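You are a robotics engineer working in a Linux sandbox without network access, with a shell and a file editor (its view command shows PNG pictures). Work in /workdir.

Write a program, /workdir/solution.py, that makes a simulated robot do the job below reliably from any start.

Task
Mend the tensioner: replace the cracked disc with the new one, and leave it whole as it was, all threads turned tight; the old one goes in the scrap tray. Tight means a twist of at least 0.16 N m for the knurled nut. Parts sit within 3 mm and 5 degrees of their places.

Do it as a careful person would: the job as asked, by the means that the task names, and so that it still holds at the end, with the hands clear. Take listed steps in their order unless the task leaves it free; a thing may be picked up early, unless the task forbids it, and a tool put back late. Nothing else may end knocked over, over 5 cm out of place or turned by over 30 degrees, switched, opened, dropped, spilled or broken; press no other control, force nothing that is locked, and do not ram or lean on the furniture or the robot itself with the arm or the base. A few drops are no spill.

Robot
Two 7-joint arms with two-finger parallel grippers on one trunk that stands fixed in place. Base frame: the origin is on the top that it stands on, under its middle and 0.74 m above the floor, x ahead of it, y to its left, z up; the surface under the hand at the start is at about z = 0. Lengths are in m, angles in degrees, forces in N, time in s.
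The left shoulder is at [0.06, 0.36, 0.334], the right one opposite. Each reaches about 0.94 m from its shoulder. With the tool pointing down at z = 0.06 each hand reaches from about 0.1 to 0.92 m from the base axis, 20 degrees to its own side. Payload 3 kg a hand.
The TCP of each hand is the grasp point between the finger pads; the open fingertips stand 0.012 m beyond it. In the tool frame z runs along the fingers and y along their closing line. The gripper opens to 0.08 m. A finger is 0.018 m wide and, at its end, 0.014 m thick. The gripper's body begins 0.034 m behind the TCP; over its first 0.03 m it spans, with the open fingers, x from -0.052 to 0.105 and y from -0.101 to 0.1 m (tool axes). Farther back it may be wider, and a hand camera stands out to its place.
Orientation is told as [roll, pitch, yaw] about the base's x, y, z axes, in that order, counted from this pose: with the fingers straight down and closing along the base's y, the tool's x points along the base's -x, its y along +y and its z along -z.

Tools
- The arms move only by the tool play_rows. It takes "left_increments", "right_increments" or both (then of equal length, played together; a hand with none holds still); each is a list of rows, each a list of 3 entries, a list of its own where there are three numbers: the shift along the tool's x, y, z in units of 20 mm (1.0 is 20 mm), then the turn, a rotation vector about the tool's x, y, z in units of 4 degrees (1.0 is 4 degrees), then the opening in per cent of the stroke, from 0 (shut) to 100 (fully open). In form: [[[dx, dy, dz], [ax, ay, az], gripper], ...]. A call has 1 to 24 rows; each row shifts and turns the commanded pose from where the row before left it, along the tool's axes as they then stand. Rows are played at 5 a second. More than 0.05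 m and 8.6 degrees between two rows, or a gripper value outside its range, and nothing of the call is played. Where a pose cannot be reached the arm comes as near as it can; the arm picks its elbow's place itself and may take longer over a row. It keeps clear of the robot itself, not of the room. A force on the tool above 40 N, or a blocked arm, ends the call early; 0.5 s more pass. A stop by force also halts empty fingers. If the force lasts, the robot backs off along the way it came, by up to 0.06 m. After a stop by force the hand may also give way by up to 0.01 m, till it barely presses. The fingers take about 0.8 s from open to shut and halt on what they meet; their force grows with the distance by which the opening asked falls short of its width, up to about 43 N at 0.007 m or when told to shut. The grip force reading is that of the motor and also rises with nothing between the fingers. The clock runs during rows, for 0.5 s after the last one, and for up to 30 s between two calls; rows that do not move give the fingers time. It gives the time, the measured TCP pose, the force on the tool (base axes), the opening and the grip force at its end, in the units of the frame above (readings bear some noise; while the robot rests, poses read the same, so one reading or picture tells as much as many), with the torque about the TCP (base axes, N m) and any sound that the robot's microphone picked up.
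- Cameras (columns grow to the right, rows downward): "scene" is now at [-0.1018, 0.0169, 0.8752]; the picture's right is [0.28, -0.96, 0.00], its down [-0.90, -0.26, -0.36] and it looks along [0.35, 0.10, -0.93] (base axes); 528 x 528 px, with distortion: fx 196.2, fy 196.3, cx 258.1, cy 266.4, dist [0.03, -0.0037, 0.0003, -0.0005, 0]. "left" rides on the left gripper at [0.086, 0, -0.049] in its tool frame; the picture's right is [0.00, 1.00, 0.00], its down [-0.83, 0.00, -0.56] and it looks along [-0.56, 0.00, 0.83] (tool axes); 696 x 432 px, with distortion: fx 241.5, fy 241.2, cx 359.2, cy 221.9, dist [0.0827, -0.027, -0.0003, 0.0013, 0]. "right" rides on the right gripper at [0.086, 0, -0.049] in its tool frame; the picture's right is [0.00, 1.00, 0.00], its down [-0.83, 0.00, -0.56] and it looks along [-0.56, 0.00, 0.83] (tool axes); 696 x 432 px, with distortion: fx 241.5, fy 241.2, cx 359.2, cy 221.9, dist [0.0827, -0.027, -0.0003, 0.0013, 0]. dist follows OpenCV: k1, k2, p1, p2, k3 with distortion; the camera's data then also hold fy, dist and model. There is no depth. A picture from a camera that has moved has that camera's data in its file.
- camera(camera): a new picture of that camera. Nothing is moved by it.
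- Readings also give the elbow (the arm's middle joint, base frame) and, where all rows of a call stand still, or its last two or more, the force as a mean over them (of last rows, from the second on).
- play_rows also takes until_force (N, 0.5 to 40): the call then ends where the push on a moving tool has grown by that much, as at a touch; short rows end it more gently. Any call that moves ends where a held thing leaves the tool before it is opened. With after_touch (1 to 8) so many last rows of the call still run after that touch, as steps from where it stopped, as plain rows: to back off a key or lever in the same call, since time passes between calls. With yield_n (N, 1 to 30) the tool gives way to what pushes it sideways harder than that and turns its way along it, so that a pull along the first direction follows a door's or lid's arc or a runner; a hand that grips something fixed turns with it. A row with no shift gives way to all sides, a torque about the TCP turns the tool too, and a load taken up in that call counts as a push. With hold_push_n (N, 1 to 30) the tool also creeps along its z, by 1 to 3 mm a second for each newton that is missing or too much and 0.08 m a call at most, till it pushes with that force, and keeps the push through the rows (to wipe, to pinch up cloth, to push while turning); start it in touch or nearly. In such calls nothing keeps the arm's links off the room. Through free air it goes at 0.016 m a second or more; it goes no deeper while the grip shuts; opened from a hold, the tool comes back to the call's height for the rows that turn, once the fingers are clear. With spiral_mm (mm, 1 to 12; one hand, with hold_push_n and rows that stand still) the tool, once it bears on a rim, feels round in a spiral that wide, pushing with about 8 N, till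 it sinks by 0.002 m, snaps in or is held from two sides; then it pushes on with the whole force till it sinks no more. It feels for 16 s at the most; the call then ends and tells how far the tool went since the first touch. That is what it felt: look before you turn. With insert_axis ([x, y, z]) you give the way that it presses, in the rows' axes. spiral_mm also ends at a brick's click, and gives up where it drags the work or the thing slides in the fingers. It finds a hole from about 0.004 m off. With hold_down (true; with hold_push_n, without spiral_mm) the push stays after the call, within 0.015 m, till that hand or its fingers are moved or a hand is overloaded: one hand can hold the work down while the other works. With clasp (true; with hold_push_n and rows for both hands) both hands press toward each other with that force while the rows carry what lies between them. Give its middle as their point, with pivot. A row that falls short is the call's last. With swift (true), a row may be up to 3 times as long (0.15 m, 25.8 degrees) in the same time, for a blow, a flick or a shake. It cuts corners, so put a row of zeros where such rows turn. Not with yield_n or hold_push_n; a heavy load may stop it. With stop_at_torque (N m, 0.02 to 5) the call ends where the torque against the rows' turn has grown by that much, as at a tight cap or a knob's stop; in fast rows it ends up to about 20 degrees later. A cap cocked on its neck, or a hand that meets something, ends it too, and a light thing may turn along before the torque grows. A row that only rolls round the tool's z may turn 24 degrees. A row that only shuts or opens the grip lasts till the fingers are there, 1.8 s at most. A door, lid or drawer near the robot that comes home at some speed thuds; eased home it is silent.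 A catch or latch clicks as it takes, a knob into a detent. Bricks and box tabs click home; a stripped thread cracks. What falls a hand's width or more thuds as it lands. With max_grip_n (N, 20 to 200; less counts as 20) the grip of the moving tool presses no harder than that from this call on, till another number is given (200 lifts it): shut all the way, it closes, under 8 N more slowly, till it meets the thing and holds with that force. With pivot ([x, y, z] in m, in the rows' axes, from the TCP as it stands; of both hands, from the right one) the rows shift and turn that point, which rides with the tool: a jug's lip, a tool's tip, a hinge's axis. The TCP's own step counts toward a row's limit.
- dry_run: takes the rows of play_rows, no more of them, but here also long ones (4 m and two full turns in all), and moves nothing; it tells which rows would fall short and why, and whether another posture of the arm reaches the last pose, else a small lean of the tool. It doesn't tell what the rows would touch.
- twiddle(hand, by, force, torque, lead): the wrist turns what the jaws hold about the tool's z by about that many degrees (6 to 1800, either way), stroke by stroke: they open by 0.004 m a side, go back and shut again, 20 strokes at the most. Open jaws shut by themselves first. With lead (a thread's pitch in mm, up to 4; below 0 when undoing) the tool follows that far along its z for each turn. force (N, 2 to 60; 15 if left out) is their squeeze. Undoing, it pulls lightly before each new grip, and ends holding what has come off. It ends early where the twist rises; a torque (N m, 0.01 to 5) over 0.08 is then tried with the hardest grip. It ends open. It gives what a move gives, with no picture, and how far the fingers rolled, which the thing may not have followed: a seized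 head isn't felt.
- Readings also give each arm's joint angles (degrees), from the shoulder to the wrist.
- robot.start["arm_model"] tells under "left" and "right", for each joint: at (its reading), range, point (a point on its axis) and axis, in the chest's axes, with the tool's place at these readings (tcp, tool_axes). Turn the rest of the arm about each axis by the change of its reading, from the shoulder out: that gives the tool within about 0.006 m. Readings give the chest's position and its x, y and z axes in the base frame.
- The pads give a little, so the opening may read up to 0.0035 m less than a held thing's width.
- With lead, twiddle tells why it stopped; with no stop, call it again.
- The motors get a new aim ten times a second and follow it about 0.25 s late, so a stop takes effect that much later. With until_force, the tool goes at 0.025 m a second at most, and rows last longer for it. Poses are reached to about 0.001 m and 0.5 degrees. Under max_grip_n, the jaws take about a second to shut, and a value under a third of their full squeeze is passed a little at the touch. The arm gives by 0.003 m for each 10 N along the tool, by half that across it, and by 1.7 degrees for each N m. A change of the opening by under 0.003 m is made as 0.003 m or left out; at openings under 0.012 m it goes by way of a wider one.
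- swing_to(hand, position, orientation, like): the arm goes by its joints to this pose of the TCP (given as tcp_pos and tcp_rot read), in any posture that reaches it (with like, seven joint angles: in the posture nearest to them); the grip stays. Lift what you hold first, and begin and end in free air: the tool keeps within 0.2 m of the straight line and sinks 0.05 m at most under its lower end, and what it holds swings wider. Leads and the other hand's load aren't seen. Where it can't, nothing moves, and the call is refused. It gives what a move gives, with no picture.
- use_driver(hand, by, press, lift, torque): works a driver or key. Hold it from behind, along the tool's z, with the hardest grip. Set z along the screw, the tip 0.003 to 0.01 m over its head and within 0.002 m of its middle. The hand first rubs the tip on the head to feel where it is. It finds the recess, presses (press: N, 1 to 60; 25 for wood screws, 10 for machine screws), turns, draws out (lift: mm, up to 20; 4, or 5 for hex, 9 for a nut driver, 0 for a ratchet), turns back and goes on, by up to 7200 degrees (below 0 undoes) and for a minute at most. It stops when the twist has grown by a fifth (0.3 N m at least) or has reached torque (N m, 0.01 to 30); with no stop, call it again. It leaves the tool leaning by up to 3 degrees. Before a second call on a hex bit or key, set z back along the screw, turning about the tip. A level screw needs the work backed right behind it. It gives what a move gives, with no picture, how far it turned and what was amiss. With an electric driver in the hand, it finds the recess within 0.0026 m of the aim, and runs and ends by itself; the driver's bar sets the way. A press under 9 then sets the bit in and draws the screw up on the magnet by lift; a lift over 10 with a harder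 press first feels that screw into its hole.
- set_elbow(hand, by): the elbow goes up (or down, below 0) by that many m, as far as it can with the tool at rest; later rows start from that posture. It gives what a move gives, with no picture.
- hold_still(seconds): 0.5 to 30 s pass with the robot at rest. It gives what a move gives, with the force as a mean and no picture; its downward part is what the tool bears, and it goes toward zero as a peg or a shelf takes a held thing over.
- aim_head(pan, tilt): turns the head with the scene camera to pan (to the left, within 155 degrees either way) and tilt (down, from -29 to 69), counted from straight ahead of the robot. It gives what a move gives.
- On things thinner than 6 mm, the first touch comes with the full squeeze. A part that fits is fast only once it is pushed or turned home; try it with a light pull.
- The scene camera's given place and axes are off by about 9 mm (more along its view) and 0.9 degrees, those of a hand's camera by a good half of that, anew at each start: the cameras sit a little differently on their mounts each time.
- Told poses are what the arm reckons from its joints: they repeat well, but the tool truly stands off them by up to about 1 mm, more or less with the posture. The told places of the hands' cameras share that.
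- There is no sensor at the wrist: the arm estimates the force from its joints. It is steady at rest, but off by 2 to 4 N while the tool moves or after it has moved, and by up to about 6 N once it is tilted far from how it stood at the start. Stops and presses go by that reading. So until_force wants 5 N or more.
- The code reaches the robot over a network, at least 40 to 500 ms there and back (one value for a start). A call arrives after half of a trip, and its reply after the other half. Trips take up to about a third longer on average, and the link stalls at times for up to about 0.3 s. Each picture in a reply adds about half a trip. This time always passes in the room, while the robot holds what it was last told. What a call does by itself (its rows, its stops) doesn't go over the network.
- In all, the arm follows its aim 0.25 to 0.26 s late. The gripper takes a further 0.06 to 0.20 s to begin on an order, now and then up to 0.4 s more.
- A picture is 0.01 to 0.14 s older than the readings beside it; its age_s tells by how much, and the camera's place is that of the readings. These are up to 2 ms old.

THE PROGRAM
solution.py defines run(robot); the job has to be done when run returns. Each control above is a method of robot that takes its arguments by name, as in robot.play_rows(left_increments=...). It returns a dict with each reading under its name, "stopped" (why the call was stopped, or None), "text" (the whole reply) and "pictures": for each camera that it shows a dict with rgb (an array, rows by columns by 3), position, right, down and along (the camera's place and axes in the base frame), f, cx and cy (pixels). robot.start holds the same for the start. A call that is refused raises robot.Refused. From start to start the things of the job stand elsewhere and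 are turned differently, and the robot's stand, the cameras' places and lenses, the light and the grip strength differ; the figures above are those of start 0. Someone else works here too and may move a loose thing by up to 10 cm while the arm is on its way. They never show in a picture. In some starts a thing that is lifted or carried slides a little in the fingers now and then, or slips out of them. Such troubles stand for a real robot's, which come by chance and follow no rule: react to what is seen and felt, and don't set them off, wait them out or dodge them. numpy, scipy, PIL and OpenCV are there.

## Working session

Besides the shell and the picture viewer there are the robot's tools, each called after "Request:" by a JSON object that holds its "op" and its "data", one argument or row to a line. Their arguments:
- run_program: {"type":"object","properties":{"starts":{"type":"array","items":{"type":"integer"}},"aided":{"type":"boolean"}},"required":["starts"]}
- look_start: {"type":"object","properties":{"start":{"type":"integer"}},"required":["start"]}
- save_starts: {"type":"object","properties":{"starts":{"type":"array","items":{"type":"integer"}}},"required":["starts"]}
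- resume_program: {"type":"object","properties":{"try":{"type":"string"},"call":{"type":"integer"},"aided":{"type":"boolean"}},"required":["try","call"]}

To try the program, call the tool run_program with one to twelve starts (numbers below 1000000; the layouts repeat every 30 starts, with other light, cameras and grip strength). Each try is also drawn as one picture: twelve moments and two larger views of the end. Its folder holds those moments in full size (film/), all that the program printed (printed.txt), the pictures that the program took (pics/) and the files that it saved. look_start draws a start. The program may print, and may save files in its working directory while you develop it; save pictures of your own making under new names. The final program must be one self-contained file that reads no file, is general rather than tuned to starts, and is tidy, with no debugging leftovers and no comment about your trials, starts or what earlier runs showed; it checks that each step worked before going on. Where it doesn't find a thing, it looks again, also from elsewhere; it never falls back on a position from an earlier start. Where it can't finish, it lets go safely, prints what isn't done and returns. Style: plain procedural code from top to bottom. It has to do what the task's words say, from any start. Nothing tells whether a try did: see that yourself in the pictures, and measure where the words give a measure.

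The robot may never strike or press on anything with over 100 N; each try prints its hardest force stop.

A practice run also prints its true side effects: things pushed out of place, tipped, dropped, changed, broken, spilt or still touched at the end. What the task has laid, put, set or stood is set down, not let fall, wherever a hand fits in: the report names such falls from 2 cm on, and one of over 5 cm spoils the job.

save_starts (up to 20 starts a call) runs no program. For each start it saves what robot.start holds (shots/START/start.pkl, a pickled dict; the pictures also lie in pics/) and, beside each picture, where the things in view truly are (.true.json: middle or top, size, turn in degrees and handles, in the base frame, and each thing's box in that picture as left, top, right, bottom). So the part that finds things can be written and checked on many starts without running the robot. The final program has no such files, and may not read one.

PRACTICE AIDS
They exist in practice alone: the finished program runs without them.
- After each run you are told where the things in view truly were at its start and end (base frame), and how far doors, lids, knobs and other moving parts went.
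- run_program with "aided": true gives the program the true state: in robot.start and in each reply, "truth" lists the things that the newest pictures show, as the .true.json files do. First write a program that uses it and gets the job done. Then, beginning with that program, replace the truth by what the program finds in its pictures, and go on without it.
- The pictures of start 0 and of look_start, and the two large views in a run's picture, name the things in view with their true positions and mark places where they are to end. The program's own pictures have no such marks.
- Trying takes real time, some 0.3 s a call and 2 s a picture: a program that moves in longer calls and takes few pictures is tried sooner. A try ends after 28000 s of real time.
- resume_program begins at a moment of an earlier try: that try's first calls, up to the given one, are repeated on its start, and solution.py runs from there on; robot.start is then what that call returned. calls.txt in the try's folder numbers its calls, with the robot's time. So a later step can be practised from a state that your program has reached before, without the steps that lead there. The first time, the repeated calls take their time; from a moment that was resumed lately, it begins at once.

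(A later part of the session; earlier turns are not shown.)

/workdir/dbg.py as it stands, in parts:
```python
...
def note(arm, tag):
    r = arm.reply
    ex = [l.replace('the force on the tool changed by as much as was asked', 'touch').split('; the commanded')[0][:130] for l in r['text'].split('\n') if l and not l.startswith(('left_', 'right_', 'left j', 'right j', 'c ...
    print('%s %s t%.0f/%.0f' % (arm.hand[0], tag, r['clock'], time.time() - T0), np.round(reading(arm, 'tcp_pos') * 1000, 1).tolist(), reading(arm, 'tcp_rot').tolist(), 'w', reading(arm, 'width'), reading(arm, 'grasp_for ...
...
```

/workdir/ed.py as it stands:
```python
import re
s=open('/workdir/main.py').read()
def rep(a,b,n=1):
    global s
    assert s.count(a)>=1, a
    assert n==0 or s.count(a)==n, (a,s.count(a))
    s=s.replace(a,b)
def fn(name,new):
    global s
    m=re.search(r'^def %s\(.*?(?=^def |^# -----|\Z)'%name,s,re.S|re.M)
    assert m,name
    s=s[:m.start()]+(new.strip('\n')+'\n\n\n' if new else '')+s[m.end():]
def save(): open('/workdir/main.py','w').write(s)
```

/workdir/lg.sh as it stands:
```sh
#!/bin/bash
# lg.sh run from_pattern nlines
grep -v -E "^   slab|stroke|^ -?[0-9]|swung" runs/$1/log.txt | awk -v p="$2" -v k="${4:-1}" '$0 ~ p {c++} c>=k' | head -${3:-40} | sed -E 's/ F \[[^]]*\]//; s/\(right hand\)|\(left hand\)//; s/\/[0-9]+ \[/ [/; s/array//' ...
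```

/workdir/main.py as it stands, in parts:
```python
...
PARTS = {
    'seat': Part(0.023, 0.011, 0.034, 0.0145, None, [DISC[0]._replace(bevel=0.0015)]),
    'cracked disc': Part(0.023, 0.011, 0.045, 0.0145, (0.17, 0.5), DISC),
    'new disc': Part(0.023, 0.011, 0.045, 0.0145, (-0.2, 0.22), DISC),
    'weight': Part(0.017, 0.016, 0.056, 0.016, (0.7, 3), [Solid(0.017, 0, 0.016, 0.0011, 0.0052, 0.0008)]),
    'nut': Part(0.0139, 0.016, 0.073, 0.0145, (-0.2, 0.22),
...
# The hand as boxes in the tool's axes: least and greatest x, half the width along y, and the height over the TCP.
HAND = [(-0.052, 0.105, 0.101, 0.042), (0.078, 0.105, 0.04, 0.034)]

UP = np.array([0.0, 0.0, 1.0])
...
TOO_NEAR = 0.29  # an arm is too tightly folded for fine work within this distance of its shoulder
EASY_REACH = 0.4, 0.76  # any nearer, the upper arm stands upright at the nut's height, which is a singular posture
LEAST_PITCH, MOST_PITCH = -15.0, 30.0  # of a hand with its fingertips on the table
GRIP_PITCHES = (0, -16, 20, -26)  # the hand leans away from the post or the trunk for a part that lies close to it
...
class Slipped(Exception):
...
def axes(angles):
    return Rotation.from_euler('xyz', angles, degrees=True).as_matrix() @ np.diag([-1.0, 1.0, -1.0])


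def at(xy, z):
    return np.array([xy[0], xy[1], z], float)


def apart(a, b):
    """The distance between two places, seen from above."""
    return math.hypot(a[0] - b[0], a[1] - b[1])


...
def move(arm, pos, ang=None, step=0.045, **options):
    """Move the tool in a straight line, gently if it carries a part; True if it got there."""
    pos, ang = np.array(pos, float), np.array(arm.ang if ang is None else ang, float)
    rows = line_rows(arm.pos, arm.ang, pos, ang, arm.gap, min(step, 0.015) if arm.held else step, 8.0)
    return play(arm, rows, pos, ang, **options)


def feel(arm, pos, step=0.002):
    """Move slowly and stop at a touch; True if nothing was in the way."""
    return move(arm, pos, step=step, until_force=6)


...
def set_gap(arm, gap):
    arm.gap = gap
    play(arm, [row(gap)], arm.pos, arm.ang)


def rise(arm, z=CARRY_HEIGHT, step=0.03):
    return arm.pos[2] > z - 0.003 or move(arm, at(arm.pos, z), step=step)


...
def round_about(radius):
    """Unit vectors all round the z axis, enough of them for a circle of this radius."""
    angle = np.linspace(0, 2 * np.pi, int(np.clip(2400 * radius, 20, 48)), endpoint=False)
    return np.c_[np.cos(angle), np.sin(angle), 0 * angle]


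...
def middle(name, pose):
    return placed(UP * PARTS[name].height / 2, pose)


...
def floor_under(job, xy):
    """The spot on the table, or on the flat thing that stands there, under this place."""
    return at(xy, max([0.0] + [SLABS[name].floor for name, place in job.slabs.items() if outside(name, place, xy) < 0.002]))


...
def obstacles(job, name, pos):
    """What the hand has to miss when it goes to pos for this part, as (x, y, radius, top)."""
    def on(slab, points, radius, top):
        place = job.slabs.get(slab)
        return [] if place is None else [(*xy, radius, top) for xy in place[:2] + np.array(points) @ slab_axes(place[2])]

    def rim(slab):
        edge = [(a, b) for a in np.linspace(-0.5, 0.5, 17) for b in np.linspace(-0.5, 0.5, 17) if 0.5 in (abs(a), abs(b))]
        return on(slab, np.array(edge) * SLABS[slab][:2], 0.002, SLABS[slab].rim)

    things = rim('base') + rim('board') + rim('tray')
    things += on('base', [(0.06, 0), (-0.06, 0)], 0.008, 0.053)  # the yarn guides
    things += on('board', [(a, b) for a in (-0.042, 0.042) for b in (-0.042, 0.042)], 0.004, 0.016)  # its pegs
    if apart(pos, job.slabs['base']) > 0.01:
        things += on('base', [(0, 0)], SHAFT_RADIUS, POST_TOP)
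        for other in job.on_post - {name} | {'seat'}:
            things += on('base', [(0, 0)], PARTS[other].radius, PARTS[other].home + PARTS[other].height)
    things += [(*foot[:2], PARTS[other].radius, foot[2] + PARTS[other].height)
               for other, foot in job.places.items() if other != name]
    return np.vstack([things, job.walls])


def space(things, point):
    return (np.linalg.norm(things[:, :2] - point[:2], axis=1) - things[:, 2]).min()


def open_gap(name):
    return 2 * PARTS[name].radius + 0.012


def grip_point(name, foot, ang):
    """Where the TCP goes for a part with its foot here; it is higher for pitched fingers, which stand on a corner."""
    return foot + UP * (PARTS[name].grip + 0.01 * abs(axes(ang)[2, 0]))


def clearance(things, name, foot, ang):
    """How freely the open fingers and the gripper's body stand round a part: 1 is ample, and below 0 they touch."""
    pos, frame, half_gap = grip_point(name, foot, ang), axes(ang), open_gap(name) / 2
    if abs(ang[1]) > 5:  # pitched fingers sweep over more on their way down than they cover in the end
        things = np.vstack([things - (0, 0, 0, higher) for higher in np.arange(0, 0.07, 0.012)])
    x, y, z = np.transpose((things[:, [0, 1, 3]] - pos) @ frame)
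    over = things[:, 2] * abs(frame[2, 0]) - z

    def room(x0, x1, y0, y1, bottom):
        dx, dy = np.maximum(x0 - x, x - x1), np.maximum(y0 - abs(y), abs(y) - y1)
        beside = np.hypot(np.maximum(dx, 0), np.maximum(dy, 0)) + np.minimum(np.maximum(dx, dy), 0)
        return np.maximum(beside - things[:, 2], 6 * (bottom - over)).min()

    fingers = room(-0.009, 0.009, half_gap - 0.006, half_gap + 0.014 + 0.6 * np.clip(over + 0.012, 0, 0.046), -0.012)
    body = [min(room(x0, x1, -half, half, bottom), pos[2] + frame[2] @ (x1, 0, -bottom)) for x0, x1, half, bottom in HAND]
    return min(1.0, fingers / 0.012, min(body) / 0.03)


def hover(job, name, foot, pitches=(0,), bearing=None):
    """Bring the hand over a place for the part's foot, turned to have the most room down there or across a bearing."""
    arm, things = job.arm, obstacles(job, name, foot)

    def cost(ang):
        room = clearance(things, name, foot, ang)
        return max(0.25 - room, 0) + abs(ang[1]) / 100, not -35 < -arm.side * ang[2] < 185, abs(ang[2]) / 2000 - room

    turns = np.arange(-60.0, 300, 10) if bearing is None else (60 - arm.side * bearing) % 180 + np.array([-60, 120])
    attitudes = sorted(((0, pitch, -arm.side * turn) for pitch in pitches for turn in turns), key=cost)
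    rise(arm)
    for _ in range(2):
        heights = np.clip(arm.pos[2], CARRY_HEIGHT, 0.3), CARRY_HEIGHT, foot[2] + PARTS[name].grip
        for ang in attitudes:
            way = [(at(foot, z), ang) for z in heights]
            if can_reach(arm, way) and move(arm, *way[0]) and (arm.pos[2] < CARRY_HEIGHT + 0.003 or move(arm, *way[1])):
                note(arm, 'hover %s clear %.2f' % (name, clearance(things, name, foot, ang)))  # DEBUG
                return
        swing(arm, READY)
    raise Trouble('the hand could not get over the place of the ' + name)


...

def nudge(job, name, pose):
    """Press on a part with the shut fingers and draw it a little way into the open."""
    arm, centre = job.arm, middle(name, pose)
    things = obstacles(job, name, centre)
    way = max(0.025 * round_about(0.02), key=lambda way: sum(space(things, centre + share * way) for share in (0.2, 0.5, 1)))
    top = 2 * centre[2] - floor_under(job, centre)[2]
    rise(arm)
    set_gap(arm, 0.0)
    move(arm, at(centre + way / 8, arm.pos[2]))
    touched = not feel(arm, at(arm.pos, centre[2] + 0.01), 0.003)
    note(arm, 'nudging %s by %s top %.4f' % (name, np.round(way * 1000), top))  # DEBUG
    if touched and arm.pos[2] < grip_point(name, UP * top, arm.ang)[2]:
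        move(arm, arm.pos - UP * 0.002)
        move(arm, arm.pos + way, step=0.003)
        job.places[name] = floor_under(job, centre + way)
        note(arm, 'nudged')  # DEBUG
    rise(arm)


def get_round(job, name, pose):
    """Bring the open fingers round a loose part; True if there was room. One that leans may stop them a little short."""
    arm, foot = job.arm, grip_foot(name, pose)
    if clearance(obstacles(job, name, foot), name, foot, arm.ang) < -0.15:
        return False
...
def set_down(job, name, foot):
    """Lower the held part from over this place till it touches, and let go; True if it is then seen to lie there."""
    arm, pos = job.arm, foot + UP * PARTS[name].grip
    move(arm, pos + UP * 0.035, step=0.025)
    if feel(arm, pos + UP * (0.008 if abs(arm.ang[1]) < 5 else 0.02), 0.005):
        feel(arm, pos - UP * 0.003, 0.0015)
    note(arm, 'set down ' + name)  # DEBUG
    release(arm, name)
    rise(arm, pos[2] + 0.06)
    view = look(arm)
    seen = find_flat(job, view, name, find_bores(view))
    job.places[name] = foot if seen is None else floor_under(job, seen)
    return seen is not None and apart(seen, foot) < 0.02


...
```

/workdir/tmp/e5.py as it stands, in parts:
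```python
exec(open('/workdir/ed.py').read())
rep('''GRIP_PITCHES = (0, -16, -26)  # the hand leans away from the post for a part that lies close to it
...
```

```bash
cd /workdir && cp main.py old/main_v3e.py && python3 - <<'E'
exec(open('/workdir/ed.py').read())
rep('HAND = [(-0.052, 0.105, 0.101, 0.042),', 'HAND = [(-0.052, 0.105, 0.101, 0.04),')
rep('''    things += on('base', [(0.06, 0), (-0.06, 0)], 0.008, 0.053)  # the yarn guides
''','''    things += on('base', [(a, b) for a in (-0.06, 0.06) for b in (-0.003, 0.003)], 0.004, 0.053)  # the yarn guides
''')
rep('''def clearance(things, name, foot, ang):
    """How freely the open fingers and the gripper's body stand round a part: 1 is ample, and below 0 they touch."""
    pos, frame, half_gap = grip_point(name, foot, ang), axes(ang), open_gap(name) / 2
''','''def clearance(things, name, foot, ang, shut=False):
    """How freely the fingers and the gripper's body stand at a part with its foot here: 1 is ample, below 0 they touch."""
    pos, frame, half_gap = grip_point(name, foot, ang), axes(ang), 0.0 if shut else open_gap(name) / 2
''')
rep('''def hover(job, name, foot, pitches=(0,), bearing=None):''','''def hover(job, name, foot, pitches=(0,), bearing=None, shut=False):''')
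rep('''        room = clearance(things, name, foot, ang)
        return max(0.25 - room, 0) + abs(ang[1]) / 100, not -35 < -arm.side * ang[2] < 185, abs(ang[2]) / 2000 - room
''','''        room, forearm = clearance(things, name, foot, ang, shut), foot - 0.3 * axes(ang)[:, 2]
        cramp = max(0.25 - room, 0) + abs(ang[1]) / 100 + 5 * max(TRUNK_ROOM - apart(forearm, (0, 0)), 0)
        return round(cramp, 6), not -35 < -arm.side * ang[2] < 185, abs(ang[2]) / 2000 - room
''')
rep('''clear %.2f' % (name, clearance(things, name, foot, ang)))''','''clear %.2f' % (name, clearance(things, name, foot, ang, shut)))''')
rep('''EASY_REACH = 0.4''','''TRUNK_ROOM = 0.13  # the forearm is best kept this far from the trunk's axis
EASY_REACH = 0.4''')
fn('nudge','''
def nudge(job, name, pose):
    """Press on a part with the shut fingers, if the hand has room there, and draw it a little way into the open."""
    arm, centre = job.arm, middle(name, pose)
    top, things = 2 * centre[2] - floor_under(job, centre)[2], obstacles(job, name, centre)
    ways, taller = round_about(0.02), things[things[:, 3] > top]
    way = max(0.025 * ways, key=lambda way: sum(space(things, centre + share * way) for share in (0.2, 0.5, 1)))
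    spot = max(at(centre, top - 0.002) + 0.005 * ways, key=lambda spot: space(taller, spot))
    hover(job, name, spot, GRIP_PITCHES, shut=True)
    if min(clearance(things, name, spot + share * way, arm.ang, shut=True) for share in (0, 0.5, 1)) < -0.05:
        note(arm, 'no room to nudge')  # DEBUG
        return
    set_gap(arm, 0.0)
    move(arm, spot + UP * 0.03, step=0.02)
    touched = not feel(arm, at(spot, centre[2] + 0.01))
    note(arm, 'nudging %s by %s top %.4f' % (name, np.round(way * 1000), top))  # DEBUG
    if touched and arm.pos[2] < grip_point(name, UP * top, arm.ang)[2]:
        move(arm, arm.pos - UP * 0.0015)
        move(arm, arm.pos + way, step=0.003, until_force=20)
        job.places[name] = floor_under(job, centre + way)
        note(arm, 'nudged')  # DEBUG
    rise(arm)
''')
rep('''    """Lower the held part from over this place till it touches, and let go; True if it is then seen to lie there."""
    arm, pos = job.arm, foot + UP * PARTS[name].grip
''','''    """Lower the held part from over this place, gently at the end, and let go; True if it is then seen to lie there."""
    arm, pos = job.arm, grip_point(name, foot, job.arm.ang)
''')
rep('''        feel(arm, pos - UP * 0.003, 0.0015)
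''','''        feel(arm, pos + UP * 0.0007, 0.0015)
''')
save()
E
sed -n '/^def set_down/,/^def park/p' main.py; grep -h "set down" runs/02[0-5]*/log.txt | awk '{print $4,$5,$6,$7,$8,$9}' | sed -E 's/t[0-9]+\/[0-9]+//' | awk '{print $1, $(NF-1), $NF}' | sed -E 's/\[.*//' | head -30
```

```text
def set_down(job, name, foot):
    """Lower the held part from over this place, gently at the end, and let go; True if it is then seen to lie there."""
    arm, pos = job.arm, grip_point(name, foot, job.arm.ang)
    move(arm, pos + UP * 0.035, step=0.025)
    if feel(arm, pos + UP * (0.008 if abs(arm.ang[1]) < 5 else 0.02), 0.005):
        feel(arm, pos + UP * 0.0007, 0.0015)
    note(arm, 'set down ' + name)  # DEBUG
    release(arm, name)
    rise(arm, pos[2] + 0.06)
    view = look(arm)
    seen = find_flat(job, view, name, find_bores(view))
    job.places[name] = foot if seen is None else floor_under(job, seen)
    return seen is not None and apart(seen, foot) < 0.02


def park(job, name, pitch=0):
nut 14.4] 
nut 17.9] 
nut 14.2] 
weight 15.5] 
nut 14.6] 
weight 16.4] 
cracked -15.1, 15.7]
cracked -15.0, 26.0]
cracked 214.2, 18.3]
nut 15.3] 
nut 17.2] 
weight 15.7] 
cracked 144.2, 18.1]
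nut 14.0] 
nut 15.1] 
weight 15.5] 
cracked 60.3, 19.7]
nut 14.8] 
weight 18.4] 
weight 15.7] 
cracked 298.4, 19.1]
nut 15.8] 
nut 14.4] 
weight 16.9] 
cracked 142.0, 19.3]
nut 20.9] 
nut 15.1] 
weight 14.2] 
weight 15.9] 
nut 15.7] 
```

```bash
cd /workdir && (cat main.py dbg.py; echo "SEED, PFLIP = 1, 0.0"; cat exp_slip.py) > solution.py; python3 -m py_compile solution.py; nproc
```

```text
2
```

Request:
{"op": "run_program", "data": {
  "starts": [1,4,5,7,9,10,13,14,15,16],
  "aided": true
}}

```text
start 1: the program ran to its end; ended at 739 s after 457 calls; force stops 0; side effects: none; picture: runs/030_start1/film.png
truly, at the start (base frame, m): tensioner base middle [0.289, -0.017, 0.043], turned -107.0 degrees; disc middle [0.294, -0.29, 0.014], turned -115.0 degrees; brass weight middle [0.289, -0.017, 0.064], turned -107.0 degrees; knurled nut middle [0.289, -0.017, 0.081], turned -107.0 degrees; cracked disc middle [0.289, -0.017, 0.05], turned -107.0 degrees; scrap tin top [0.257, 0.181, 0.004], turned -67.0 degrees; tensioner leaflet middle [0.541, 0.125, 0.133], turned -90.0 degrees; tensioner parts board middle [0.292, -0.246, 0.008], turned -85.0 degrees; scrap tray middle [0.257, 0.181, 0.013], turned -67.0 degrees
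truly, at the end (base frame, m): tensioner base middle [0.289, -0.017, 0.043], turned -107.0 degrees; seat plate middle [0.289, -0.017, 0.039], turned -107.0 degrees; disc middle [0.289, -0.017, 0.05], turned -101.0 degrees; brass weight middle [0.289, -0.018, 0.064], turned -105.0 degrees; knurled nut middle [0.289, -0.017, 0.081], turned 13.0 degrees; cracked disc middle [0.255, 0.18, 0.01], turned 66.0 degrees; scrap tin top [0.257, 0.181, 0.004], turned -67.0 degrees
The tensioner is mended, its nut is tight, and the cracked disc lies in the scrap tray. real 1172 s

start 4: the program ran to its end; ended at 851 s after 444 calls; force stops 0; side effects: none; picture: runs/030_start4/film.png
truly, at the start (base frame, m): tensioner base middle [0.172, -0.104, 0.043], turned -50.0 degrees; disc middle [0.235, -0.247, 0.013], turned -116.0 degrees; brass weight middle [0.172, -0.104, 0.064], turned -50.0 degrees; knurled nut middle [0.172, -0.104, 0.081], turned -50.0 degrees; cracked disc middle [0.172, -0.104, 0.05], turned -50.0 degrees; scrap tin top [0.241, 0.072, 0.004], turned -100.0 degrees; tensioner leaflet middle [0.481, -0.017, 0.133], turned -96.0 degrees; tensioner parts board middle [0.236, -0.336, 0.008], turned -97.0 degrees
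truly, at the end (base frame, m): tensioner base middle [0.172, -0.104, 0.043], turned -50.0 degrees; seat plate middle [0.172, -0.105, 0.039], turned -48.0 degrees; disc middle [0.172, -0.105, 0.05], turned 74.0 degrees; brass weight middle [0.172, -0.105, 0.064], turned -44.0 degrees; knurled nut middle [0.172, -0.104, 0.081], turned 67.0 degrees; cracked disc middle [0.24, 0.072, 0.01], turned -100.0 degrees; scrap tin top [0.241, 0.072, 0.004], turned -100.0 degrees
The tensioner is mended, its nut is tight, and the cracked disc lies in the scrap tray. real 1355 s

start 5: the program ran to its end; ended at 652 s after 407 calls; force stops 0; side effects: none; picture: runs/030_start5/film.png
truly, at the start (base frame, m): tensioner base middle [0.114, 0.105, 0.043], turned -88.0 degrees; disc middle [0.199, -0.142, 0.014], turned 85.0 degrees; brass weight middle [0.114, 0.105, 0.064], turned -88.0 degrees; knurled nut middle [0.114, 0.105, 0.081], turned -88.0 degrees; cracked disc middle [0.114, 0.105, 0.05], turned -88.0 degrees; scrap tin top [0.25, 0.262, 0.004], turned -97.0 degrees; tensioner leaflet middle [0.528, 0.149, 0.133], turned -90.0 degrees; scrap tray middle [0.25, 0.262, 0.013], turned -97.0 degrees
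truly, at the end (base frame, m): tensioner base middle [0.114, 0.105, 0.043], turned -88.0 degrees; disc middle [0.114, 0.105, 0.05], turned 145.0 degrees; brass weight middle [0.114, 0.105, 0.064], turned 141.0 degrees; knurled nut middle [0.114, 0.105, 0.081], turned 145.0 degrees; cracked disc middle [0.248, 0.262, 0.01], turned -38.0 degrees; scrap tin top [0.25, 0.262, 0.004], turned -97.0 degrees
The tensioner is mended, its nut is tight, and the cracked disc lies in the scrap tray. real 1101 s

start 7: the program ran to its end; ended at 1023 s after 1281 calls; force stops 0; side effects: none; picture: runs/030_start7/film.png
truly, at the start (base frame, m): tensioner base middle [0.336, 0.068, 0.043], turned -136.0 degrees; disc middle [0.298, -0.068, 0.014], turned -174.0 degrees; brass weight middle [0.336, 0.068, 0.064], turned -136.0 degrees; knurled nut middle [0.336, 0.068, 0.081], turned -136.0 degrees; cracked disc middle [0.336, 0.068, 0.05], turned -136.0 degrees; scrap tin top [0.298, 0.297, 0.004], turned -80.0 degrees; tensioner leaflet middle [0.542, 0.124, 0.133], turned -88.0 degrees; scrap tray middle [0.298, 0.297, 0.013], turned -80.0 degrees
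truly, at the end (base frame, m): tensioner base middle [0.336, 0.068, 0.043], turned -136.0 degrees; seat plate middle [0.336, 0.068, 0.039], turned -136.0 degrees; disc middle [0.298, -0.068, 0.014], turned -174.0 degrees; brass weight middle [0.336, 0.068, 0.064], turned -136.0 degrees; knurled nut middle [0.304, 0.056, 0.026], turned 129.0 degrees; cracked disc middle [0.336, 0.068, 0.05], turned -136.0 degrees; scrap tin top [0.299, 0.297, 0.004], turned -80.0 degrees; scrap tray middle [0.299, 0.297, 0.013], turned -80.0 degrees
Stopped: could not take hold of the nut. Not done: take the nut off; take the weight off; put the cracked disc in the scrap tray; fit the new disc; fit the weight; fit the nut; turn the nut tight; check the scrap tray. real 1784 s

start 9: the program ran to its end; ended at 695 s after 421 calls; force stops 1, the hardest at 40 N; side effects: none; picture: runs/030_start9/film.png
truly, at the start (base frame, m): tensioner base middle [0.132, -0.062, 0.043], turned -80.0 degrees; disc middle [0.258, -0.182, 0.014], turned -57.0 degrees; brass weight middle [0.132, -0.062, 0.064], turned -80.0 degrees; knurled nut middle [0.132, -0.062, 0.081], turned -80.0 degrees; cracked disc middle [0.132, -0.062, 0.05], turned -80.0 degrees; scrap tin top [0.237, 0.143, 0.004], turned -98.0 degrees; tensioner leaflet middle [0.481, 0.028, 0.133], turned -81.0 degrees; tensioner parts board middle [0.227, -0.255, 0.008], turned -87.0 degrees
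truly, at the end (base frame, m): tensioner base middle [0.132, -0.062, 0.043], turned -80.0 degrees; seat plate middle [0.132, -0.062, 0.039], turned -81.0 degrees; disc middle [0.132, -0.062, 0.05], turned -7.0 degrees; brass weight middle [0.132, -0.062, 0.064], turned -29.0 degrees; knurled nut middle [0.132, -0.062, 0.081], turned 35.0 degrees; cracked disc middle [0.236, 0.142, 0.01], turned -84.0 degrees; scrap tin top [0.237, 0.144, 0.004], turned -98.0 degrees
The tensioner is mended, its nut is tight, and the cracked disc lies in the scrap tray. real 1172 s

start 10: the program ran to its end; ended at 653 s after 396 calls; force stops 0; side effects: none; picture: runs/030_start10/film.png
truly, at the start (base frame, m): tensioner base middle [0.422, -0.027, 0.043], turned -97.0 degrees; disc middle [0.341, -0.182, 0.014], turned 85.0 degrees; brass weight middle [0.422, -0.027, 0.064], turned -97.0 degrees; knurled nut middle [0.422, -0.027, 0.081], turned -97.0 degrees; cracked disc middle [0.422, -0.027, 0.05], turned -97.0 degrees; scrap tin top [0.332, 0.148, 0.004], turned -83.0 degrees; tensioner leaflet middle [0.619, -0.005, 0.133], turned -88.0 degrees; tensioner parts board middle [0.313, -0.255, 0.008], turned -95.0 degrees; scrap tray middle [0.332, 0.148, 0.013], turned -83.0 degrees
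truly, at the end (base frame, m): tensioner base middle [0.422, -0.027, 0.043], turned -97.0 degrees; seat plate middle [0.422, -0.027, 0.039], turned -98.0 degrees; disc middle [0.422, -0.027, 0.05], turned 126.0 degrees; brass weight middle [0.422, -0.027, 0.064], turned -63.0 degrees; knurled nut middle [0.422, -0.027, 0.081], turned -59.0 degrees; cracked disc middle [0.33, 0.149, 0.01], turned -148.0 degrees; scrap tin top [0.332, 0.148, 0.004], turned -83.0 degrees
The tensioner is mended, its nut is tight, and the cracked disc lies in the scrap tray. real 1094 s

start 13: the program ran to its end; ended at 870 s after 522 calls; force stops 0; side effects: tensioner nut was dropped, not set down; picture: runs/030_start13/film.png
truly, at the start (base frame, m): tensioner base middle [0.235, 0.125, 0.043], turned -87.0 degrees; disc middle [0.385, -0.125, 0.014], turned -174.0 degrees; brass weight middle [0.235, 0.125, 0.064], turned -87.0 degrees; knurled nut middle [0.235, 0.125, 0.081], turned -87.0 degrees; cracked disc middle [0.235, 0.125, 0.05], turned -87.0 degrees; scrap tin top [0.303, 0.353, 0.004], turned -66.0 degrees; tensioner leaflet middle [0.599, 0.106, 0.133], turned -85.0 degrees; scrap tray middle [0.303, 0.353, 0.013], turned -66.0 degrees; tensioner parts board middle [0.348, -0.108, 0.008], turned -105.0 degrees
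truly, at the end (base frame, m): tensioner base middle [0.235, 0.125, 0.043], turned -87.0 degrees; disc middle [0.234, 0.125, 0.05], turned 112.0 degrees; brass weight middle [0.235, 0.125, 0.064], turned -75.0 degrees; knurled nut middle [0.235, 0.125, 0.081], turned 130.0 degrees; cracked disc middle [0.3, 0.352, 0.01], turned -172.0 degrees; scrap tin top [0.303, 0.353, 0.004], turned -66.0 degrees; scrap tray middle [0.303, 0.353, 0.013], turned -66.0 degrees
The tensioner is mended, its nut is tight, and the cracked disc lies in the scrap tray. real 1355 s

start 14: the program ran to its end; ended at 748 s after 459 calls; force stops 0; side effects: none; picture: runs/030_start14/film.png
truly, at the start (base frame, m): tensioner base middle [0.199, 0.111, 0.043], turned -65.0 degrees; disc middle [0.315, -0.096, 0.014], turned -1.0 degrees; brass weight middle [0.199, 0.111, 0.064], turned -65.0 degrees; knurled nut middle [0.199, 0.111, 0.081], turned -65.0 degrees; cracked disc middle [0.199, 0.111, 0.05], turned -65.0 degrees; scrap tin top [0.346, 0.256, 0.004], turned -88.0 degrees; tensioner leaflet middle [0.574, 0.142, 0.133], turned -102.0 degrees; scrap tray middle [0.346, 0.256, 0.013], turned -88.0 degrees; tensioner parts board middle [0.313, -0.1, 0.008], turned -97.0 degrees
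truly, at the end (base frame, m): tensioner base middle [0.199, 0.111, 0.043], turned -65.0 degrees; disc middle [0.198, 0.11, 0.05], turned -6.0 degrees; brass weight middle [0.198, 0.111, 0.064], turned -165.0 degrees; knurled nut middle [0.199, 0.111, 0.081], turned 160.0 degrees; cracked disc middle [0.346, 0.256, 0.01], turned -26.0 degrees; scrap tin top [0.346, 0.256, 0.004], turned -88.0 degrees
The tensioner is mended, its nut is tight, and the cracked disc lies in the scrap tray. real 1213 s

start 15: the program ran to its end; ended at 419 s after 192 calls; force stops 0; side effects: tensioner nut on the floor; picture: runs/030_start15/film.png
truly, at the start (base frame, m): tensioner base middle [0.326, 0.008, 0.043], turned -108.0 degrees; disc middle [0.333, -0.143, 0.014], turned -121.0 degrees; brass weight middle [0.326, 0.008, 0.064], turned -108.0 degrees; knurled nut middle [0.326, 0.008, 0.081], turned -108.0 degrees; cracked disc middle [0.326, 0.008, 0.05], turned -108.0 degrees; scrap tin top [0.328, 0.197, 0.004], turned -101.0 degrees; tensioner leaflet middle [0.575, -0.102, 0.133], turned -80.0 degrees; tensioner parts board middle [0.302, -0.227, 0.008], turned -89.0 degrees
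truly, at the end (base frame, m): tensioner base middle [0.325, 0.008, 0.043], turned -108.0 degrees; seat plate middle [0.326, 0.008, 0.039], turned -108.0 degrees; disc middle [0.333, -0.143, 0.014], turned -121.0 degrees; brass weight middle [0.326, 0.008, 0.064], turned -108.0 degrees; knurled nut middle [-0.585, 0.063, -0.726], turned 9.0 degrees; cracked disc middle [0.326, 0.008, 0.05], turned -108.0 degrees; scrap tin top [0.328, 0.197, 0.004], turned -101.0 degrees
Stopped: could not find the nut. Not done: take the nut off; take the weight off; put the cracked disc in the scrap tray; fit the new disc; fit the weight; fit the nut; turn the nut tight; check the scrap tray. real 667 s

start 16: the program ran to its end; ended at 881 s after 452 calls; force stops 0; side effects: none; picture: runs/030_start16/film.png
truly, at the start (base frame, m): tensioner base middle [0.406, 0.021, 0.043], turned -113.0 degrees; seat plate middle [0.406, 0.021, 0.039], turned -113.0 degrees; disc middle [0.301, -0.181, 0.014], turned 129.0 degrees; brass weight middle [0.406, 0.021, 0.064], turned -113.0 degrees; knurled nut middle [0.406, 0.021, 0.081], turned -113.0 degrees; cracked disc middle [0.406, 0.021, 0.05], turned -113.0 degrees; scrap tin top [0.281, 0.211, 0.004], turned -90.0 degrees; tensioner leaflet middle [0.615, -0.006, 0.133], turned -93.0 degrees; scrap tray middle [0.281, 0.211, 0.013], turned -90.0 degrees; tensioner parts board middle [0.314, -0.207, 0.008], turned -67.0 degrees
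truly, at the end (base frame, m): tensioner base middle [0.406, 0.021, 0.043], turned -113.0 degrees; seat plate middle [0.406, 0.021, 0.039], turned -114.0 degrees; disc middle [0.406, 0.021, 0.05], turned 130.0 degrees; brass weight middle [0.406, 0.021, 0.064], turned 127.0 degrees; knurled nut middle [0.406, 0.021, 0.081], turned -7.0 degrees; cracked disc middle [0.276, 0.212, 0.01], turned 127.0 degrees; scrap tin top [0.281, 0.211, 0.004], turned -90.0 degrees
The tensioner is mended, its nut is tight, and the cracked disc lies in the scrap tray. real 1347 s
```

```bash
cd /workdir; F() { grep -v "^   askew" | sed -E "s/'stops so far[^']*',? ?//; s/ w 0\.[0-9]+ [0-9.]+//" | grep -v "^  v[0-9]"; }; grep -n "INJECT\|SLIPPED\|TRUE knurled" runs/030_start13/log.txt | sed -E 's/ F \[[^]]*\]//' | cut -c1-150; ./lg.sh 030_start13 "pressed weight" 80 | F | cut -c1-150 | head -60
```

```text
43:r SLIPPED nut t174/345 [304.1, 122.1, 124.8] [0.3, -0.2, 100.5] w 0.0204 0.1 ['heard: thud', 'stopped in row 10 (right hand): the held thing left t
45:      TRUE knurled nut [0.345, 0.125, 0.008] 180
66:      TRUE knurled nut [0.394, 0.121, 0.008] 0
80:      TRUE knurled nut [0.395, 0.121, 0.008] 0
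103:INJECT cracked disc 12 of 16
104:r SLIPPED cracked disc t382/654 [292.3, 321.8, 125.2] [0.2, 0.2, -12.5] w 0.039 0.0 ['heard: thud']
199:r SLIPPED weight t613/965 [139.8, -15.0, 99.5] [0.2, 0.2, 10.0] w 0.0268 0.1 ['stopped in row 7 (right hand): the held thing left the tool']
228:INJECT nut 2 of 6
229:r SLIPPED nut t672/1060 [335.9, 122.9, 125.1] [-0.1, -0.2, -0.3] w 0.0208 0.1 ['heard: thud']
231:      TRUE knurled nut [0.351, 0.122, 0.008] 0
240:INJECT nut 2 of 6
241:r SLIPPED nut t703/1093 [328.9, 122.8, 125.5] [-0.1, -0.2, 139.1] w 0.0212 0.0 ['heard: thud']
243:      TRUE knurled nut [0.34, 0.121, 0.008] 0
260:      TRUE knurled nut [0.235, 0.125, 0.088] 0
269:      TRUE knurled nut [0.235, 0.125, 0.082] 0
274:      TRUE knurled nut [0.235, 0.125, 0.081] 0
r pressed weight to 0.0562 t647 [234.0, 124.9, 76.4] [-0.1, -0.3, 0.1] ['stopped in row 9 : touch']
      TRUE disc [0.234, 0.125, 0.05] 0
      TRUE brass weight [0.235, 0.125, 0.064] 0
   post weight 0.78 [234.  125.5] 0.056 bare 0.66 home 0.78
      foot 0.0560
r hover nut clear 1.00 t653 [394.8, 121.2, 125.5] [-0.2, 0.0, -0.2] 
   find nut 21 0.76 [393.9 121.4   0. ] 0
   near nut 0.80 0.73 [394.4 121.2   0. ] 0 (([395.8, 120.4,  -1.2]), 3)
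r closed on nut t667 [394.0, 121.4, 14.5] [-0.2, -0.1, -0.2] 
INJECT nut 2 of 6
r SLIPPED nut t672 [335.9, 122.9, 125.1] [-0.1, -0.2, -0.3] ['heard: thud']
r hover nut clear 0.90 t678 [336.3, 122.4, 125.0] [-0.4, -0.2, -179.7] 
      TRUE knurled nut [0.351, 0.122, 0.008] 0
   find nut 19 0.83 [350.4 122.5   0. ] 0
r hover nut clear 1.00 t681 [350.1, 122.8, 125.0] [0.1, -0.3, 170.4] 
   find nut 20 0.89 [350.  122.4   0. ] 0
   near nut 0.90 0.86 [349.9 122.2   0. ] 0 (([348.8, 122.2,  -1.3]), 1)
r closed on nut t698 [350.3, 122.3, 13.9] [0.0, -0.2, 170.0] 
INJECT nut 2 of 6
r SLIPPED nut t703 [328.9, 122.8, 125.5] [-0.1, -0.2, 139.1] ['heard: thud']
r hover nut clear 0.66 t706 [329.0, 123.6, 125.4] [0.1, 0.2, -179.6] 
      TRUE knurled nut [0.34, 0.121, 0.008] 0
   find nut 15 0.88 [339.3 121.6   0. ] 0
r hover nut clear 1.00 t709 [339.1, 120.8, 125.2] [0.1, 0.2, -179.8] 
   find nut 14 0.77 [339.3 121.6   0. ] 0
   near nut 0.88 0.91 [338.7 121.5   0. ] 0 (([ 3.387e+02,  1.213e+02, -3.000e-01]), 1)
r closed on nut t723 [338.8, 121.4, 14.1] [0.2, -0.1, -179.8] 
r hover nut clear 1.00 t731 [234.0, 126.5, 126.2] [0.1, 0.0, 0.3] 
   post nut 0.80 [234.1 125.6] None bare 0.80 home 0.55
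   free grip [ -0.   -0.  -14.1] expected -14.1
   grip nut 0.83 [  0.   -0.  -14.1] [-0.   0.2]
r above post t737 [233.8, 125.3, 105.6] [0.1, 0.0, -0.1] 
r stop t740 [235.0, 125.2, 94.7] [0.0, -0.1, -0.1] ['stopped in row 7 : touch']
r pressed nut to 0.0806 t740 [235.0, 125.2, 94.7] [0.0, -0.1, -0.1] ['stopped in row 7 : touch']
      TRUE knurled nut [0.235, 0.125, 0.088] 0
   post nut 0.85 [234.5 125.2] 0.0805 bare 0.74 home 0.65
      foot 0.0807
   post nut 0.81 [234.4 125.2] 0.0805 bare 0.67 home 0.58
      foot 0.0808
      TRUE knurled nut [0.235, 0.125, 0.082] 0
   post nut 0.85 [234.  125.5] 0.0745 bare 0.71 home 0.71
      foot 0.0743
      TRUE knurled nut [0.235, 0.125, 0.081] 0
   post nut 0.85 [234.3 125.4] 0.073 bare 0.69 home 0.85
      foot 0.0728
r hover cracked disc clear 1.00 t860 [298.3, 351.9, 124.6] [0.0, 0.1, -9.9] 
   find cracked disc 18 0.85 [299.3 352.1   4. ] 0
The tensioner is mended, its nut is tight, and the cracked disc lies in the scrap tray.
r stop t864 [298.5, 352.4, 290.5] [0.0, 0.1, -9.7] ['right hand out of reach, approached as far as the arm can: row 5 (row 5: the arm would meet the o
```

```bash
cd /workdir && F() { grep -v "^   askew" | sed -E "s/'stops so far[^']*',? ?//; s/ w 0\.[0-9]+ [0-9.]+//" | grep -v "^  v[0-9]"; }; ./lg.sh 030_start7 "INJECT" 110 | F | head -70; grep -h "INJECT\|SLIPPED" runs/030_start*/log.txt | awk '{print $1,$2,$3}' | sort | uniq -c | sort -rn | head; grep "passed its limit" runs/030_start9/log.txt | cut -c1-200
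```

```text
INJECT nut 0 of 4
r SLIPPED nut t166 [323.9, 64.5, 125.1] [0.2, -0.1, 158.4] 
r hover nut clear 1.00 t172 [336.4, 68.4, 125.1] [0.1, -0.1, -0.2] 
      TRUE knurled nut [0.304, 0.056, 0.026] 180
   post nut 0.86 [336.2  68.7] None bare 0.86 home 0.66
   find nut 3 0.84 [305.   56.8  34. ] 180
r hover nut clear -0.07 t187 [304.3, 57.3, 124.9] [-0.1, 20.2, -160.1] 
   find nut 19 0.55 [315.6 -25.9  16. ] 180
r hover nut clear -0.08 t209 [315.3, -25.4, 124.5] [0.1, -26.1, 90.0] 
   find nut 25 0.77 [304.5  57.   34. ] 180
r hover nut clear -0.06 t227 [304.1, 57.4, 125.3] [-0.1, 20.1, -159.9] 
   find nut 17 0.56 [310.  -26.1   0. ] 0
r hover nut clear -0.14 t248 [309.6, -25.6, 125.0] [0.2, 0.3, 50.1] 
   find nut 42 0.79 [305.1  57.7  34. ] 180
r hover nut clear 0.04 t264 [303.5, 57.7, 125.5] [0.1, 20.2, -160.0] 
   find nut 16 0.55 None False
   find nut 1 0.55 None False
   changes [[304.0, 58.0]]
   find nut 41 0.73 [247.4 257.6   4. ] 0
r hover nut clear 0.60 t292 [247.8, 257.8, 124.5] [-0.2, 20.0, -60.2] 
   find nut 14 0.57 [327.3 134.4   0. ] 0
   near nut 0.67 0.48 [242.6 260.3   4. ] 0 (([256.1, 240. ,  17.6]), 81)
r hover nut clear -0.36 t308 [264.1, 240.9, 125.1] [0.0, 0.1, 3.6] 
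   near nut 0.61 0.57 [266.3 234.3  20. ] 180 (([251.3, 260.8,  24.1]), 126)
r closed on nut t324 [266.6, 234.2, 17.8] [0.0, 0.1, 3.7] 
r hover nut clear 0.22 t327 [266.3, 234.2, 124.9] [0.0, 0.1, 10.2] 
   find nut 50 0.55 None False
r hover nut clear 0.93 t333 [279.4, 227.9, 125.3] [0.1, 0.1, 10.1] 
   find nut 46 0.58 [333.5 360.4   4. ] 0
   near nut 0.72 0.45 [279.1 227.5   4. ] 0 (([306.9, 216.3,  13.9]), 88)
r hover nut clear -0.36 t349 [306.4, 224.2, 124.9] [0.2, 0.2, 99.4] 
   near nut 0.76 0.43 [304.1 219.3   0. ] 0 (([303.6, 214. ,  19.1]), 36)
   find nut 1 0.55 None False
   changes [[304.0, 60.0]]
   find nut 48 0.65 [246.7 258.6   4. ] 0
r hover nut clear 0.59 t378 [246.7, 259.1, 125.5] [-0.2, 20.2, -60.0] 
   find nut 14 0.57 [329.4 229.9   0. ] 0
   near nut 0.62 0.35 [247.1 260.3  20. ] 180 (([248.7, 254.5,  16.9]), 73)
r hover nut clear -0.91 t394 [256.1, 255.5, 125.0] [0.1, -0.2, 6.4] 
   near nut 0.62 0.46 [254.2 259.5  20. ] 180 (([236.5, 273.6,  18.1]), 79)
   find nut 2 0.55 None False
   changes [[304.0, 56.0]]
   find nut 52 0.64 [353.  251.1  20. ] 180
r hover nut clear 0.24 t420 [352.0, 251.4, 125.6] [0.1, 0.0, 90.1] 
   find nut 20 0.59 [354.3 268.5   4. ] 0
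r hover nut clear 0.28 t426 [356.4, 267.7, 124.5] [0.2, 0.1, 90.0] 
   find nut 21 0.55 None False
   near nut 0.58 0.46 [355.1 269.7   4. ] 0 (([339.3, 268.5,  17.8]), 70)
r hover nut clear -0.91 t442 [346.5, 266.0, 125.4] [0.0, 0.3, -23.2] 
   near nut 0.72 0.36 [343.1 259.4   4. ] 0 (([347.6, 258.4,  12.7]), 41)
   find nut 1 0.55 None False
   changes [[306.0, 54.0]]
   find nut 46 0.65 [334. 231.   0.] 0
r hover nut clear 0.56 t465 [334.0, 231.8, 126.1] [-0.2, -0.1, 10.3] 
   find nut 52 0.55 None False
r hover nut clear 0.88 t471 [328.3, 233.8, 125.4] [-0.2, -0.1, 9.7] 
   find nut 53 0.55 None False
     10 r SLIPPED nut
      6 r SLIPPED cracked
      6 l SLIPPED weight
      6 INJECT cracked disc
      5 r SLIPPED weight
      3 INJECT weight 9
      2 l SLIPPED nut
      2 l SLIPPED new
      2 INJECT nut 8
      2 INJECT nut 5
l stop t286/537 [304.9, 15.7, 16.7] [0.0, -0.2, -0.1] w 0.0329 43.5 F [1.2, 0.0, -2.9] ['stops so far: 1, the hardest at 40 N', 'stopped in row 5 (left hand): the force on the tool passed its limit at
l set down weight t286/537 [304.9, 15.7, 16.7] [0.0, -0.2, -0.1] w 0.0329 43.5 F [1.2, 0.0, -2.9] ['stops so far: 1, the hardest at 40 N', 'stopped in row 5 (left hand): the force on the tool passed i
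```

```bash
cd /workdir && for s in 1 4 5 7 9 10 13 14 15 16; do echo -n "$s: "; grep -h "INJECT\|SLIPPED" runs/030_start$s/log.txt | sed -E 's/^[lr] SLIPPED ([a-z]+).* t([0-9]+)\/.*/S-\1@\2/; s/INJECT ([a-z]+).*/I/' | tr '\n' ' '; echo; done; sed -n 36,84p runs/030_start13/log.txt | grep -v "^  v[0-9]\|askew\|slab" | sed -E 's/ F \[[^]]*\]//' | cut -c1-190; ls runs/030_start13 | grep -v pkl; cat runs/030_start13/printed.txt
```

```text
1: I S-nut@176 S-nut@218 I S-cracked@314 I S-new@471 
4: I S-nut@209 I S-weight@265 I S-new@451 
5: I S-nut@169 I S-weight@228 I S-cracked@291 
7: I S-nut@166 
9: S-weight@212 I S-weight@233 I S-cracked@323 I S-cracked@364 
10: I S-nut@174 I S-weight@355 I S-weight@438 
13: S-nut@174 I S-cracked@382 S-weight@613 I S-nut@672 I S-nut@703 
14: S-nut@178 I S-weight@331 I S-weight@471 I S-weight@545 
15: I S-nut@179 
16: I S-nut@195 I S-cracked@362 I S-weight@632 
   post nut 0.84 [234.6 125.1] 0.073 bare 0.66 home 0.84
      foot 0.0730
r stroke 0 of 10 by 237 t108/156 [234.2, 125.1, 87.9] [0.0, 0.1, 176.9] w 0.0272 40.0 
r stroke 9 of 10 by 237 t164/318 [234.7, 125.5, 94.4] [-0.1, 0.0, 176.7] w 0.0272 23.5 
r closed on nut t167/331 [234.7, 125.5, 94.4] [-0.1, 0.1, 176.6] w 0.0272 38.6 
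   post nut 0.74 [234.7 125.3] None bare 0.74 home 0.56
r SLIPPED nut t174/345 [304.1, 122.1, 124.8] [0.3, -0.2, 100.5] w 0.0204 0.1 ['heard: thud', 'stopped in row 10 (right hand): the held thing left the tool']
r hover nut clear 0.43 t179/351 [303.7, 121.9, 124.7] [-0.2, -15.8, -179.8] w 0.0364 0.0 
      TRUE knurled nut [0.345, 0.125, 0.008] 180
   find nut 11 0.70 [345.1 125.3  16. ] 180
r hover nut clear 1.00 t203/385 [345.7, 125.6, 125.6] [-0.1, 0.1, 169.9] w 0.08 0.0 
   find nut 13 0.72 [345.  126.1  16. ] 180
   near nut 0.80 0.79 [344.4 125.6  16. ] 180 (array([343.5, 125.7,  15. ]), 180)
r closed on nut t220/412 [344.7, 126.1, 14.6] [-0.1, 0.1, 169.8] w 0.0272 35.5 
r swung [ 54.6 -20.7   1.5 137.9   0.8  62.9  55.7] t232/436 [299.9, -0.3, 349.4] [0.1, 0.2, -0.1] w 0.0268 33.9 
r offers t238/445 [349.7, -0.1, 300.9] [89.5, -45.3, 0.4] w 0.0268 34.1 
l closed on nut t248/462 [349.6, 13.6, 300.8] [-90.0, 44.9, -0.2] w 0.027 31.7 
r swung [-28.4 -24.7  -0.6 141.4  -0.3  63.1 -28.8] t256/477 [420.1, -559.5, 350.0] [-0.1, -0.1, 0.0] w 0.0368 0.0 
l hover nut clear 1.00 t264/492 [393.8, 120.0, 124.3] [0.0, -0.1, 0.2] w 0.027 31.9 
l set down nut t269/505 [394.2, 120.3, 15.0] [0.0, -0.1, 0.2] w 0.027 31.3 
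      TRUE knurled nut [0.394, 0.121, 0.008] 0
   find nut 14 0.90 [394.9 120.2   0. ] 0
l swung [-28.2 -24.7  -0.8 141.3  -0.5  63.3 -28.6] t280/517 [419.7, 560.1, 350.5] [0.1, 0.0, 0.1] w 0.037 0.1 
r swung [ 54.8 -20.8   1.4 138.    0.7  62.7  55.8] t286/522 [299.7, 0.4, 350.2] [0.2, 0.0, 0.0] w 0.0368 0.0 
r hover nut clear 1.00 t289/525 [395.0, 119.1, 124.1] [-0.2, -0.1, 0.0] w 0.0368 0.1 
   find nut 24 0.73 [393.5 121.1   0. ] 0
   near nut 0.78 0.82 [394.  120.9   0. ] 0 (array([394.6, 120.6,  -0.8]), 1)
r closed on nut t310/551 [394.4, 120.3, 14.1] [-0.2, -0.1, 0.0] w 0.0268 31.6 
r hover nut clear 1.00 t313/557 [394.4, 121.0, 125.2] [-0.2, -0.1, 0.0] w 0.0268 31.1 
r set down nut t318/563 [394.7, 120.8, 14.9] [0.2, 0.0, 0.0] w 0.0268 31.9 
      TRUE knurled nut [0.395, 0.121, 0.008] 0
   find nut 15 0.85 [394.2 121.3   0. ] 0
r hover weight clear 1.00 t325/573 [233.5, 122.9, 125.6] [0.3, -0.2, 0.0] w 0.0368 0.1 
calls.txt
film
film.png
log.txt
pics
printed.txt
solution.py
The tensioner is mended, its nut is tight, and the cracked disc lies in the scrap tray. real 1355 s
```

```bash
cd /workdir && sed -n 196,226p runs/030_start13/log.txt | grep -v "^  v[0-9]\|askew\|slab" | sed -E 's/ F \[[^]]*\]//' | cut -c1-190; sed -n 252,276p runs/030_start13/log.txt | grep  "^r" | sed -E 's/ F \[[^]]*\]//' | cut -c1-220; grep -B12 -m1 "passed its limit" runs/030_start9/log.txt | sed -E 's/ F \[[^]]*\]//' | cut -c1-160
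```

```text
   near weight 0.94 0.85 [139.8 -14.6   0. ] 0 (array([140.8, -14.4,  -1.3]), 0)
r closed on weight t611/963 [139.7, -14.4, 16.1] [-0.1, 0.1, 10.0] w 0.0336 39.2 
r SLIPPED weight t613/965 [139.8, -15.0, 99.5] [0.2, 0.2, 10.0] w 0.0268 0.1 ['stopped in row 7 (right hand): the held thing left the tool']
r hover weight clear 1.00 t616/968 [139.8, -15.1, 125.0] [0.1, 0.1, 10.0] w 0.0428 0.0 
      TRUE brass weight [0.141, -0.013, 0.008] 0
   find weight 28 0.85 [140.2 -12.8   0. ] 0
   near weight 0.90 0.85 [140.6 -13.1   0. ] 0 (array([141.7, -13. ,  -1.4]), 1)
r closed on weight t629/982 [140.8, -13.1, 15.7] [0.2, 0.1, 10.0] w 0.0328 31.2 
r hover weight clear 1.00 t635/993 [233.9, 125.9, 125.2] [-0.1, -0.2, 0.2] w 0.0326 30.5 
   post weight 0.79 [233.9 125.8] None bare 0.79 home 0.52
   free grip [  0.7   0.  -20.2] expected -15.7
   grip weight 0.95 [  0.7   0.  -20.2] [0.2 0.2]
r above post t638/1001 [232.9, 126.1, 111.3] [-0.1, -0.3, 0.2] w 0.0326 31.1 
r stop t642/1009 [233.1, 126.2, 92.8] [-0.1, -0.3, 0.2] w 0.0326 31.3 ['stopped in row 12 (right hand): touch']
r circled 0.8 t645/1019 [233.8, 125.4, 90.1] [-0.2, -0.4, 0.1] w 0.0326 30.6 
r stop t647/1029 [234.0, 124.9, 76.4] [-0.1, -0.3, 0.1] w 0.0326 31.0 ['stopped in row 9 (right hand): touch']
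r pressed weight to 0.0562 t647/1029 [234.0, 124.9, 76.4] [-0.1, -0.3, 0.1] w 0.0326 31.0 ['stopped in row 9 (right hand): touch']
      TRUE disc [0.234, 0.125, 0.05] 0
      TRUE brass weight [0.235, 0.125, 0.064] 0
   post weight 0.78 [234.  125.5] 0.056 bare 0.66 home 0.78
      foot 0.0560
r hover nut clear 1.00 t653/1038 [394.8, 121.2, 125.5] [-0.2, 0.0, -0.2] w 0.0426 0.0 
   find nut 21 0.76 [393.9 121.4   0. ] 0
   near nut 0.80 0.73 [394.4 121.2   0. ] 0 (array([395.8, 120.4,  -1.2]), 3)
r hover nut clear 1.00 t731/1123 [234.0, 126.5, 126.2] [0.1, 0.0, 0.3] w 0.0272 39.0 
r above post t737/1132 [233.8, 125.3, 105.6] [0.1, 0.0, -0.1] w 0.0272 39.0 
r stop t740/1137 [235.0, 125.2, 94.7] [0.0, -0.1, -0.1] w 0.0272 38.7 ['stopped in row 7 (right hand): touch']
r pressed nut to 0.0806 t740/1137 [235.0, 125.2, 94.7] [0.0, -0.1, -0.1] w 0.0272 38.7 ['stopped in row 7 (right hand): touch']
r stroke 0 of 9 by -220 t759/1163 [234.4, 125.2, 93.7] [0.0, 0.1, -40.0] w 0.0276 23.2 
r stroke 8 of 9 by -220 t812/1283 [234.3, 125.4, 87.8] [-0.1, 0.2, -40.1] w 0.0272 23.3 
r twiddled t851/1345 [234.7, 125.1, 88.5] [0.0, -0.3, 115.4] w 0.0428 0.1 ['fingers rolled: 156.0', 'strokes: 4', 'stopped: the twist at the wrist rose to the torque asked for']
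  v18 t253 [280.0, -0.0, 350.0] 0
   slab base 0.89 [ 0.134 -0.062  1.745]
   slab board 0.83 [ 0.226 -0.254  1.606]
   slab tray 0.76 [0.238 0.14  1.431]
   find weight 13 0.99 [269.4 -21.3   0. ] 0
l hover weight clear 0.57 t260/500 [269.6, -21.5, 125.9] [0.0, 0.1, -70.1] w 0.0799 0.1 
  v19 t261 [269.0, -22.0, 126.0] -70
   find weight 24 0.85 [270.  -20.5   0. ] 0
  v20 t266 [271.0, -21.0, 51.0] -70
   near weight 0.93 0.91 [270.1 -21.2   0. ] 0 (array([270.1, -21.3,  -0. ]), 0)
l closed on weight t276/521 [269.7, -21.5, 16.8] [-0.2, -0.1, -70.1] w 0.0329 43.5 
l hover weight clear 0.83 t280/530 [304.9, 15.3, 124.7] [-0.1, -0.4, -0.3] w 0.0329 43.6 
l stop t286/537 [304.9, 15.7, 16.7] [0.0, -0.2, -0.1] w 0.0329 43.5 ['stops so far: 1, the hardest at 40 N', 'stopped in row 5 (left hand): the force on the too
```

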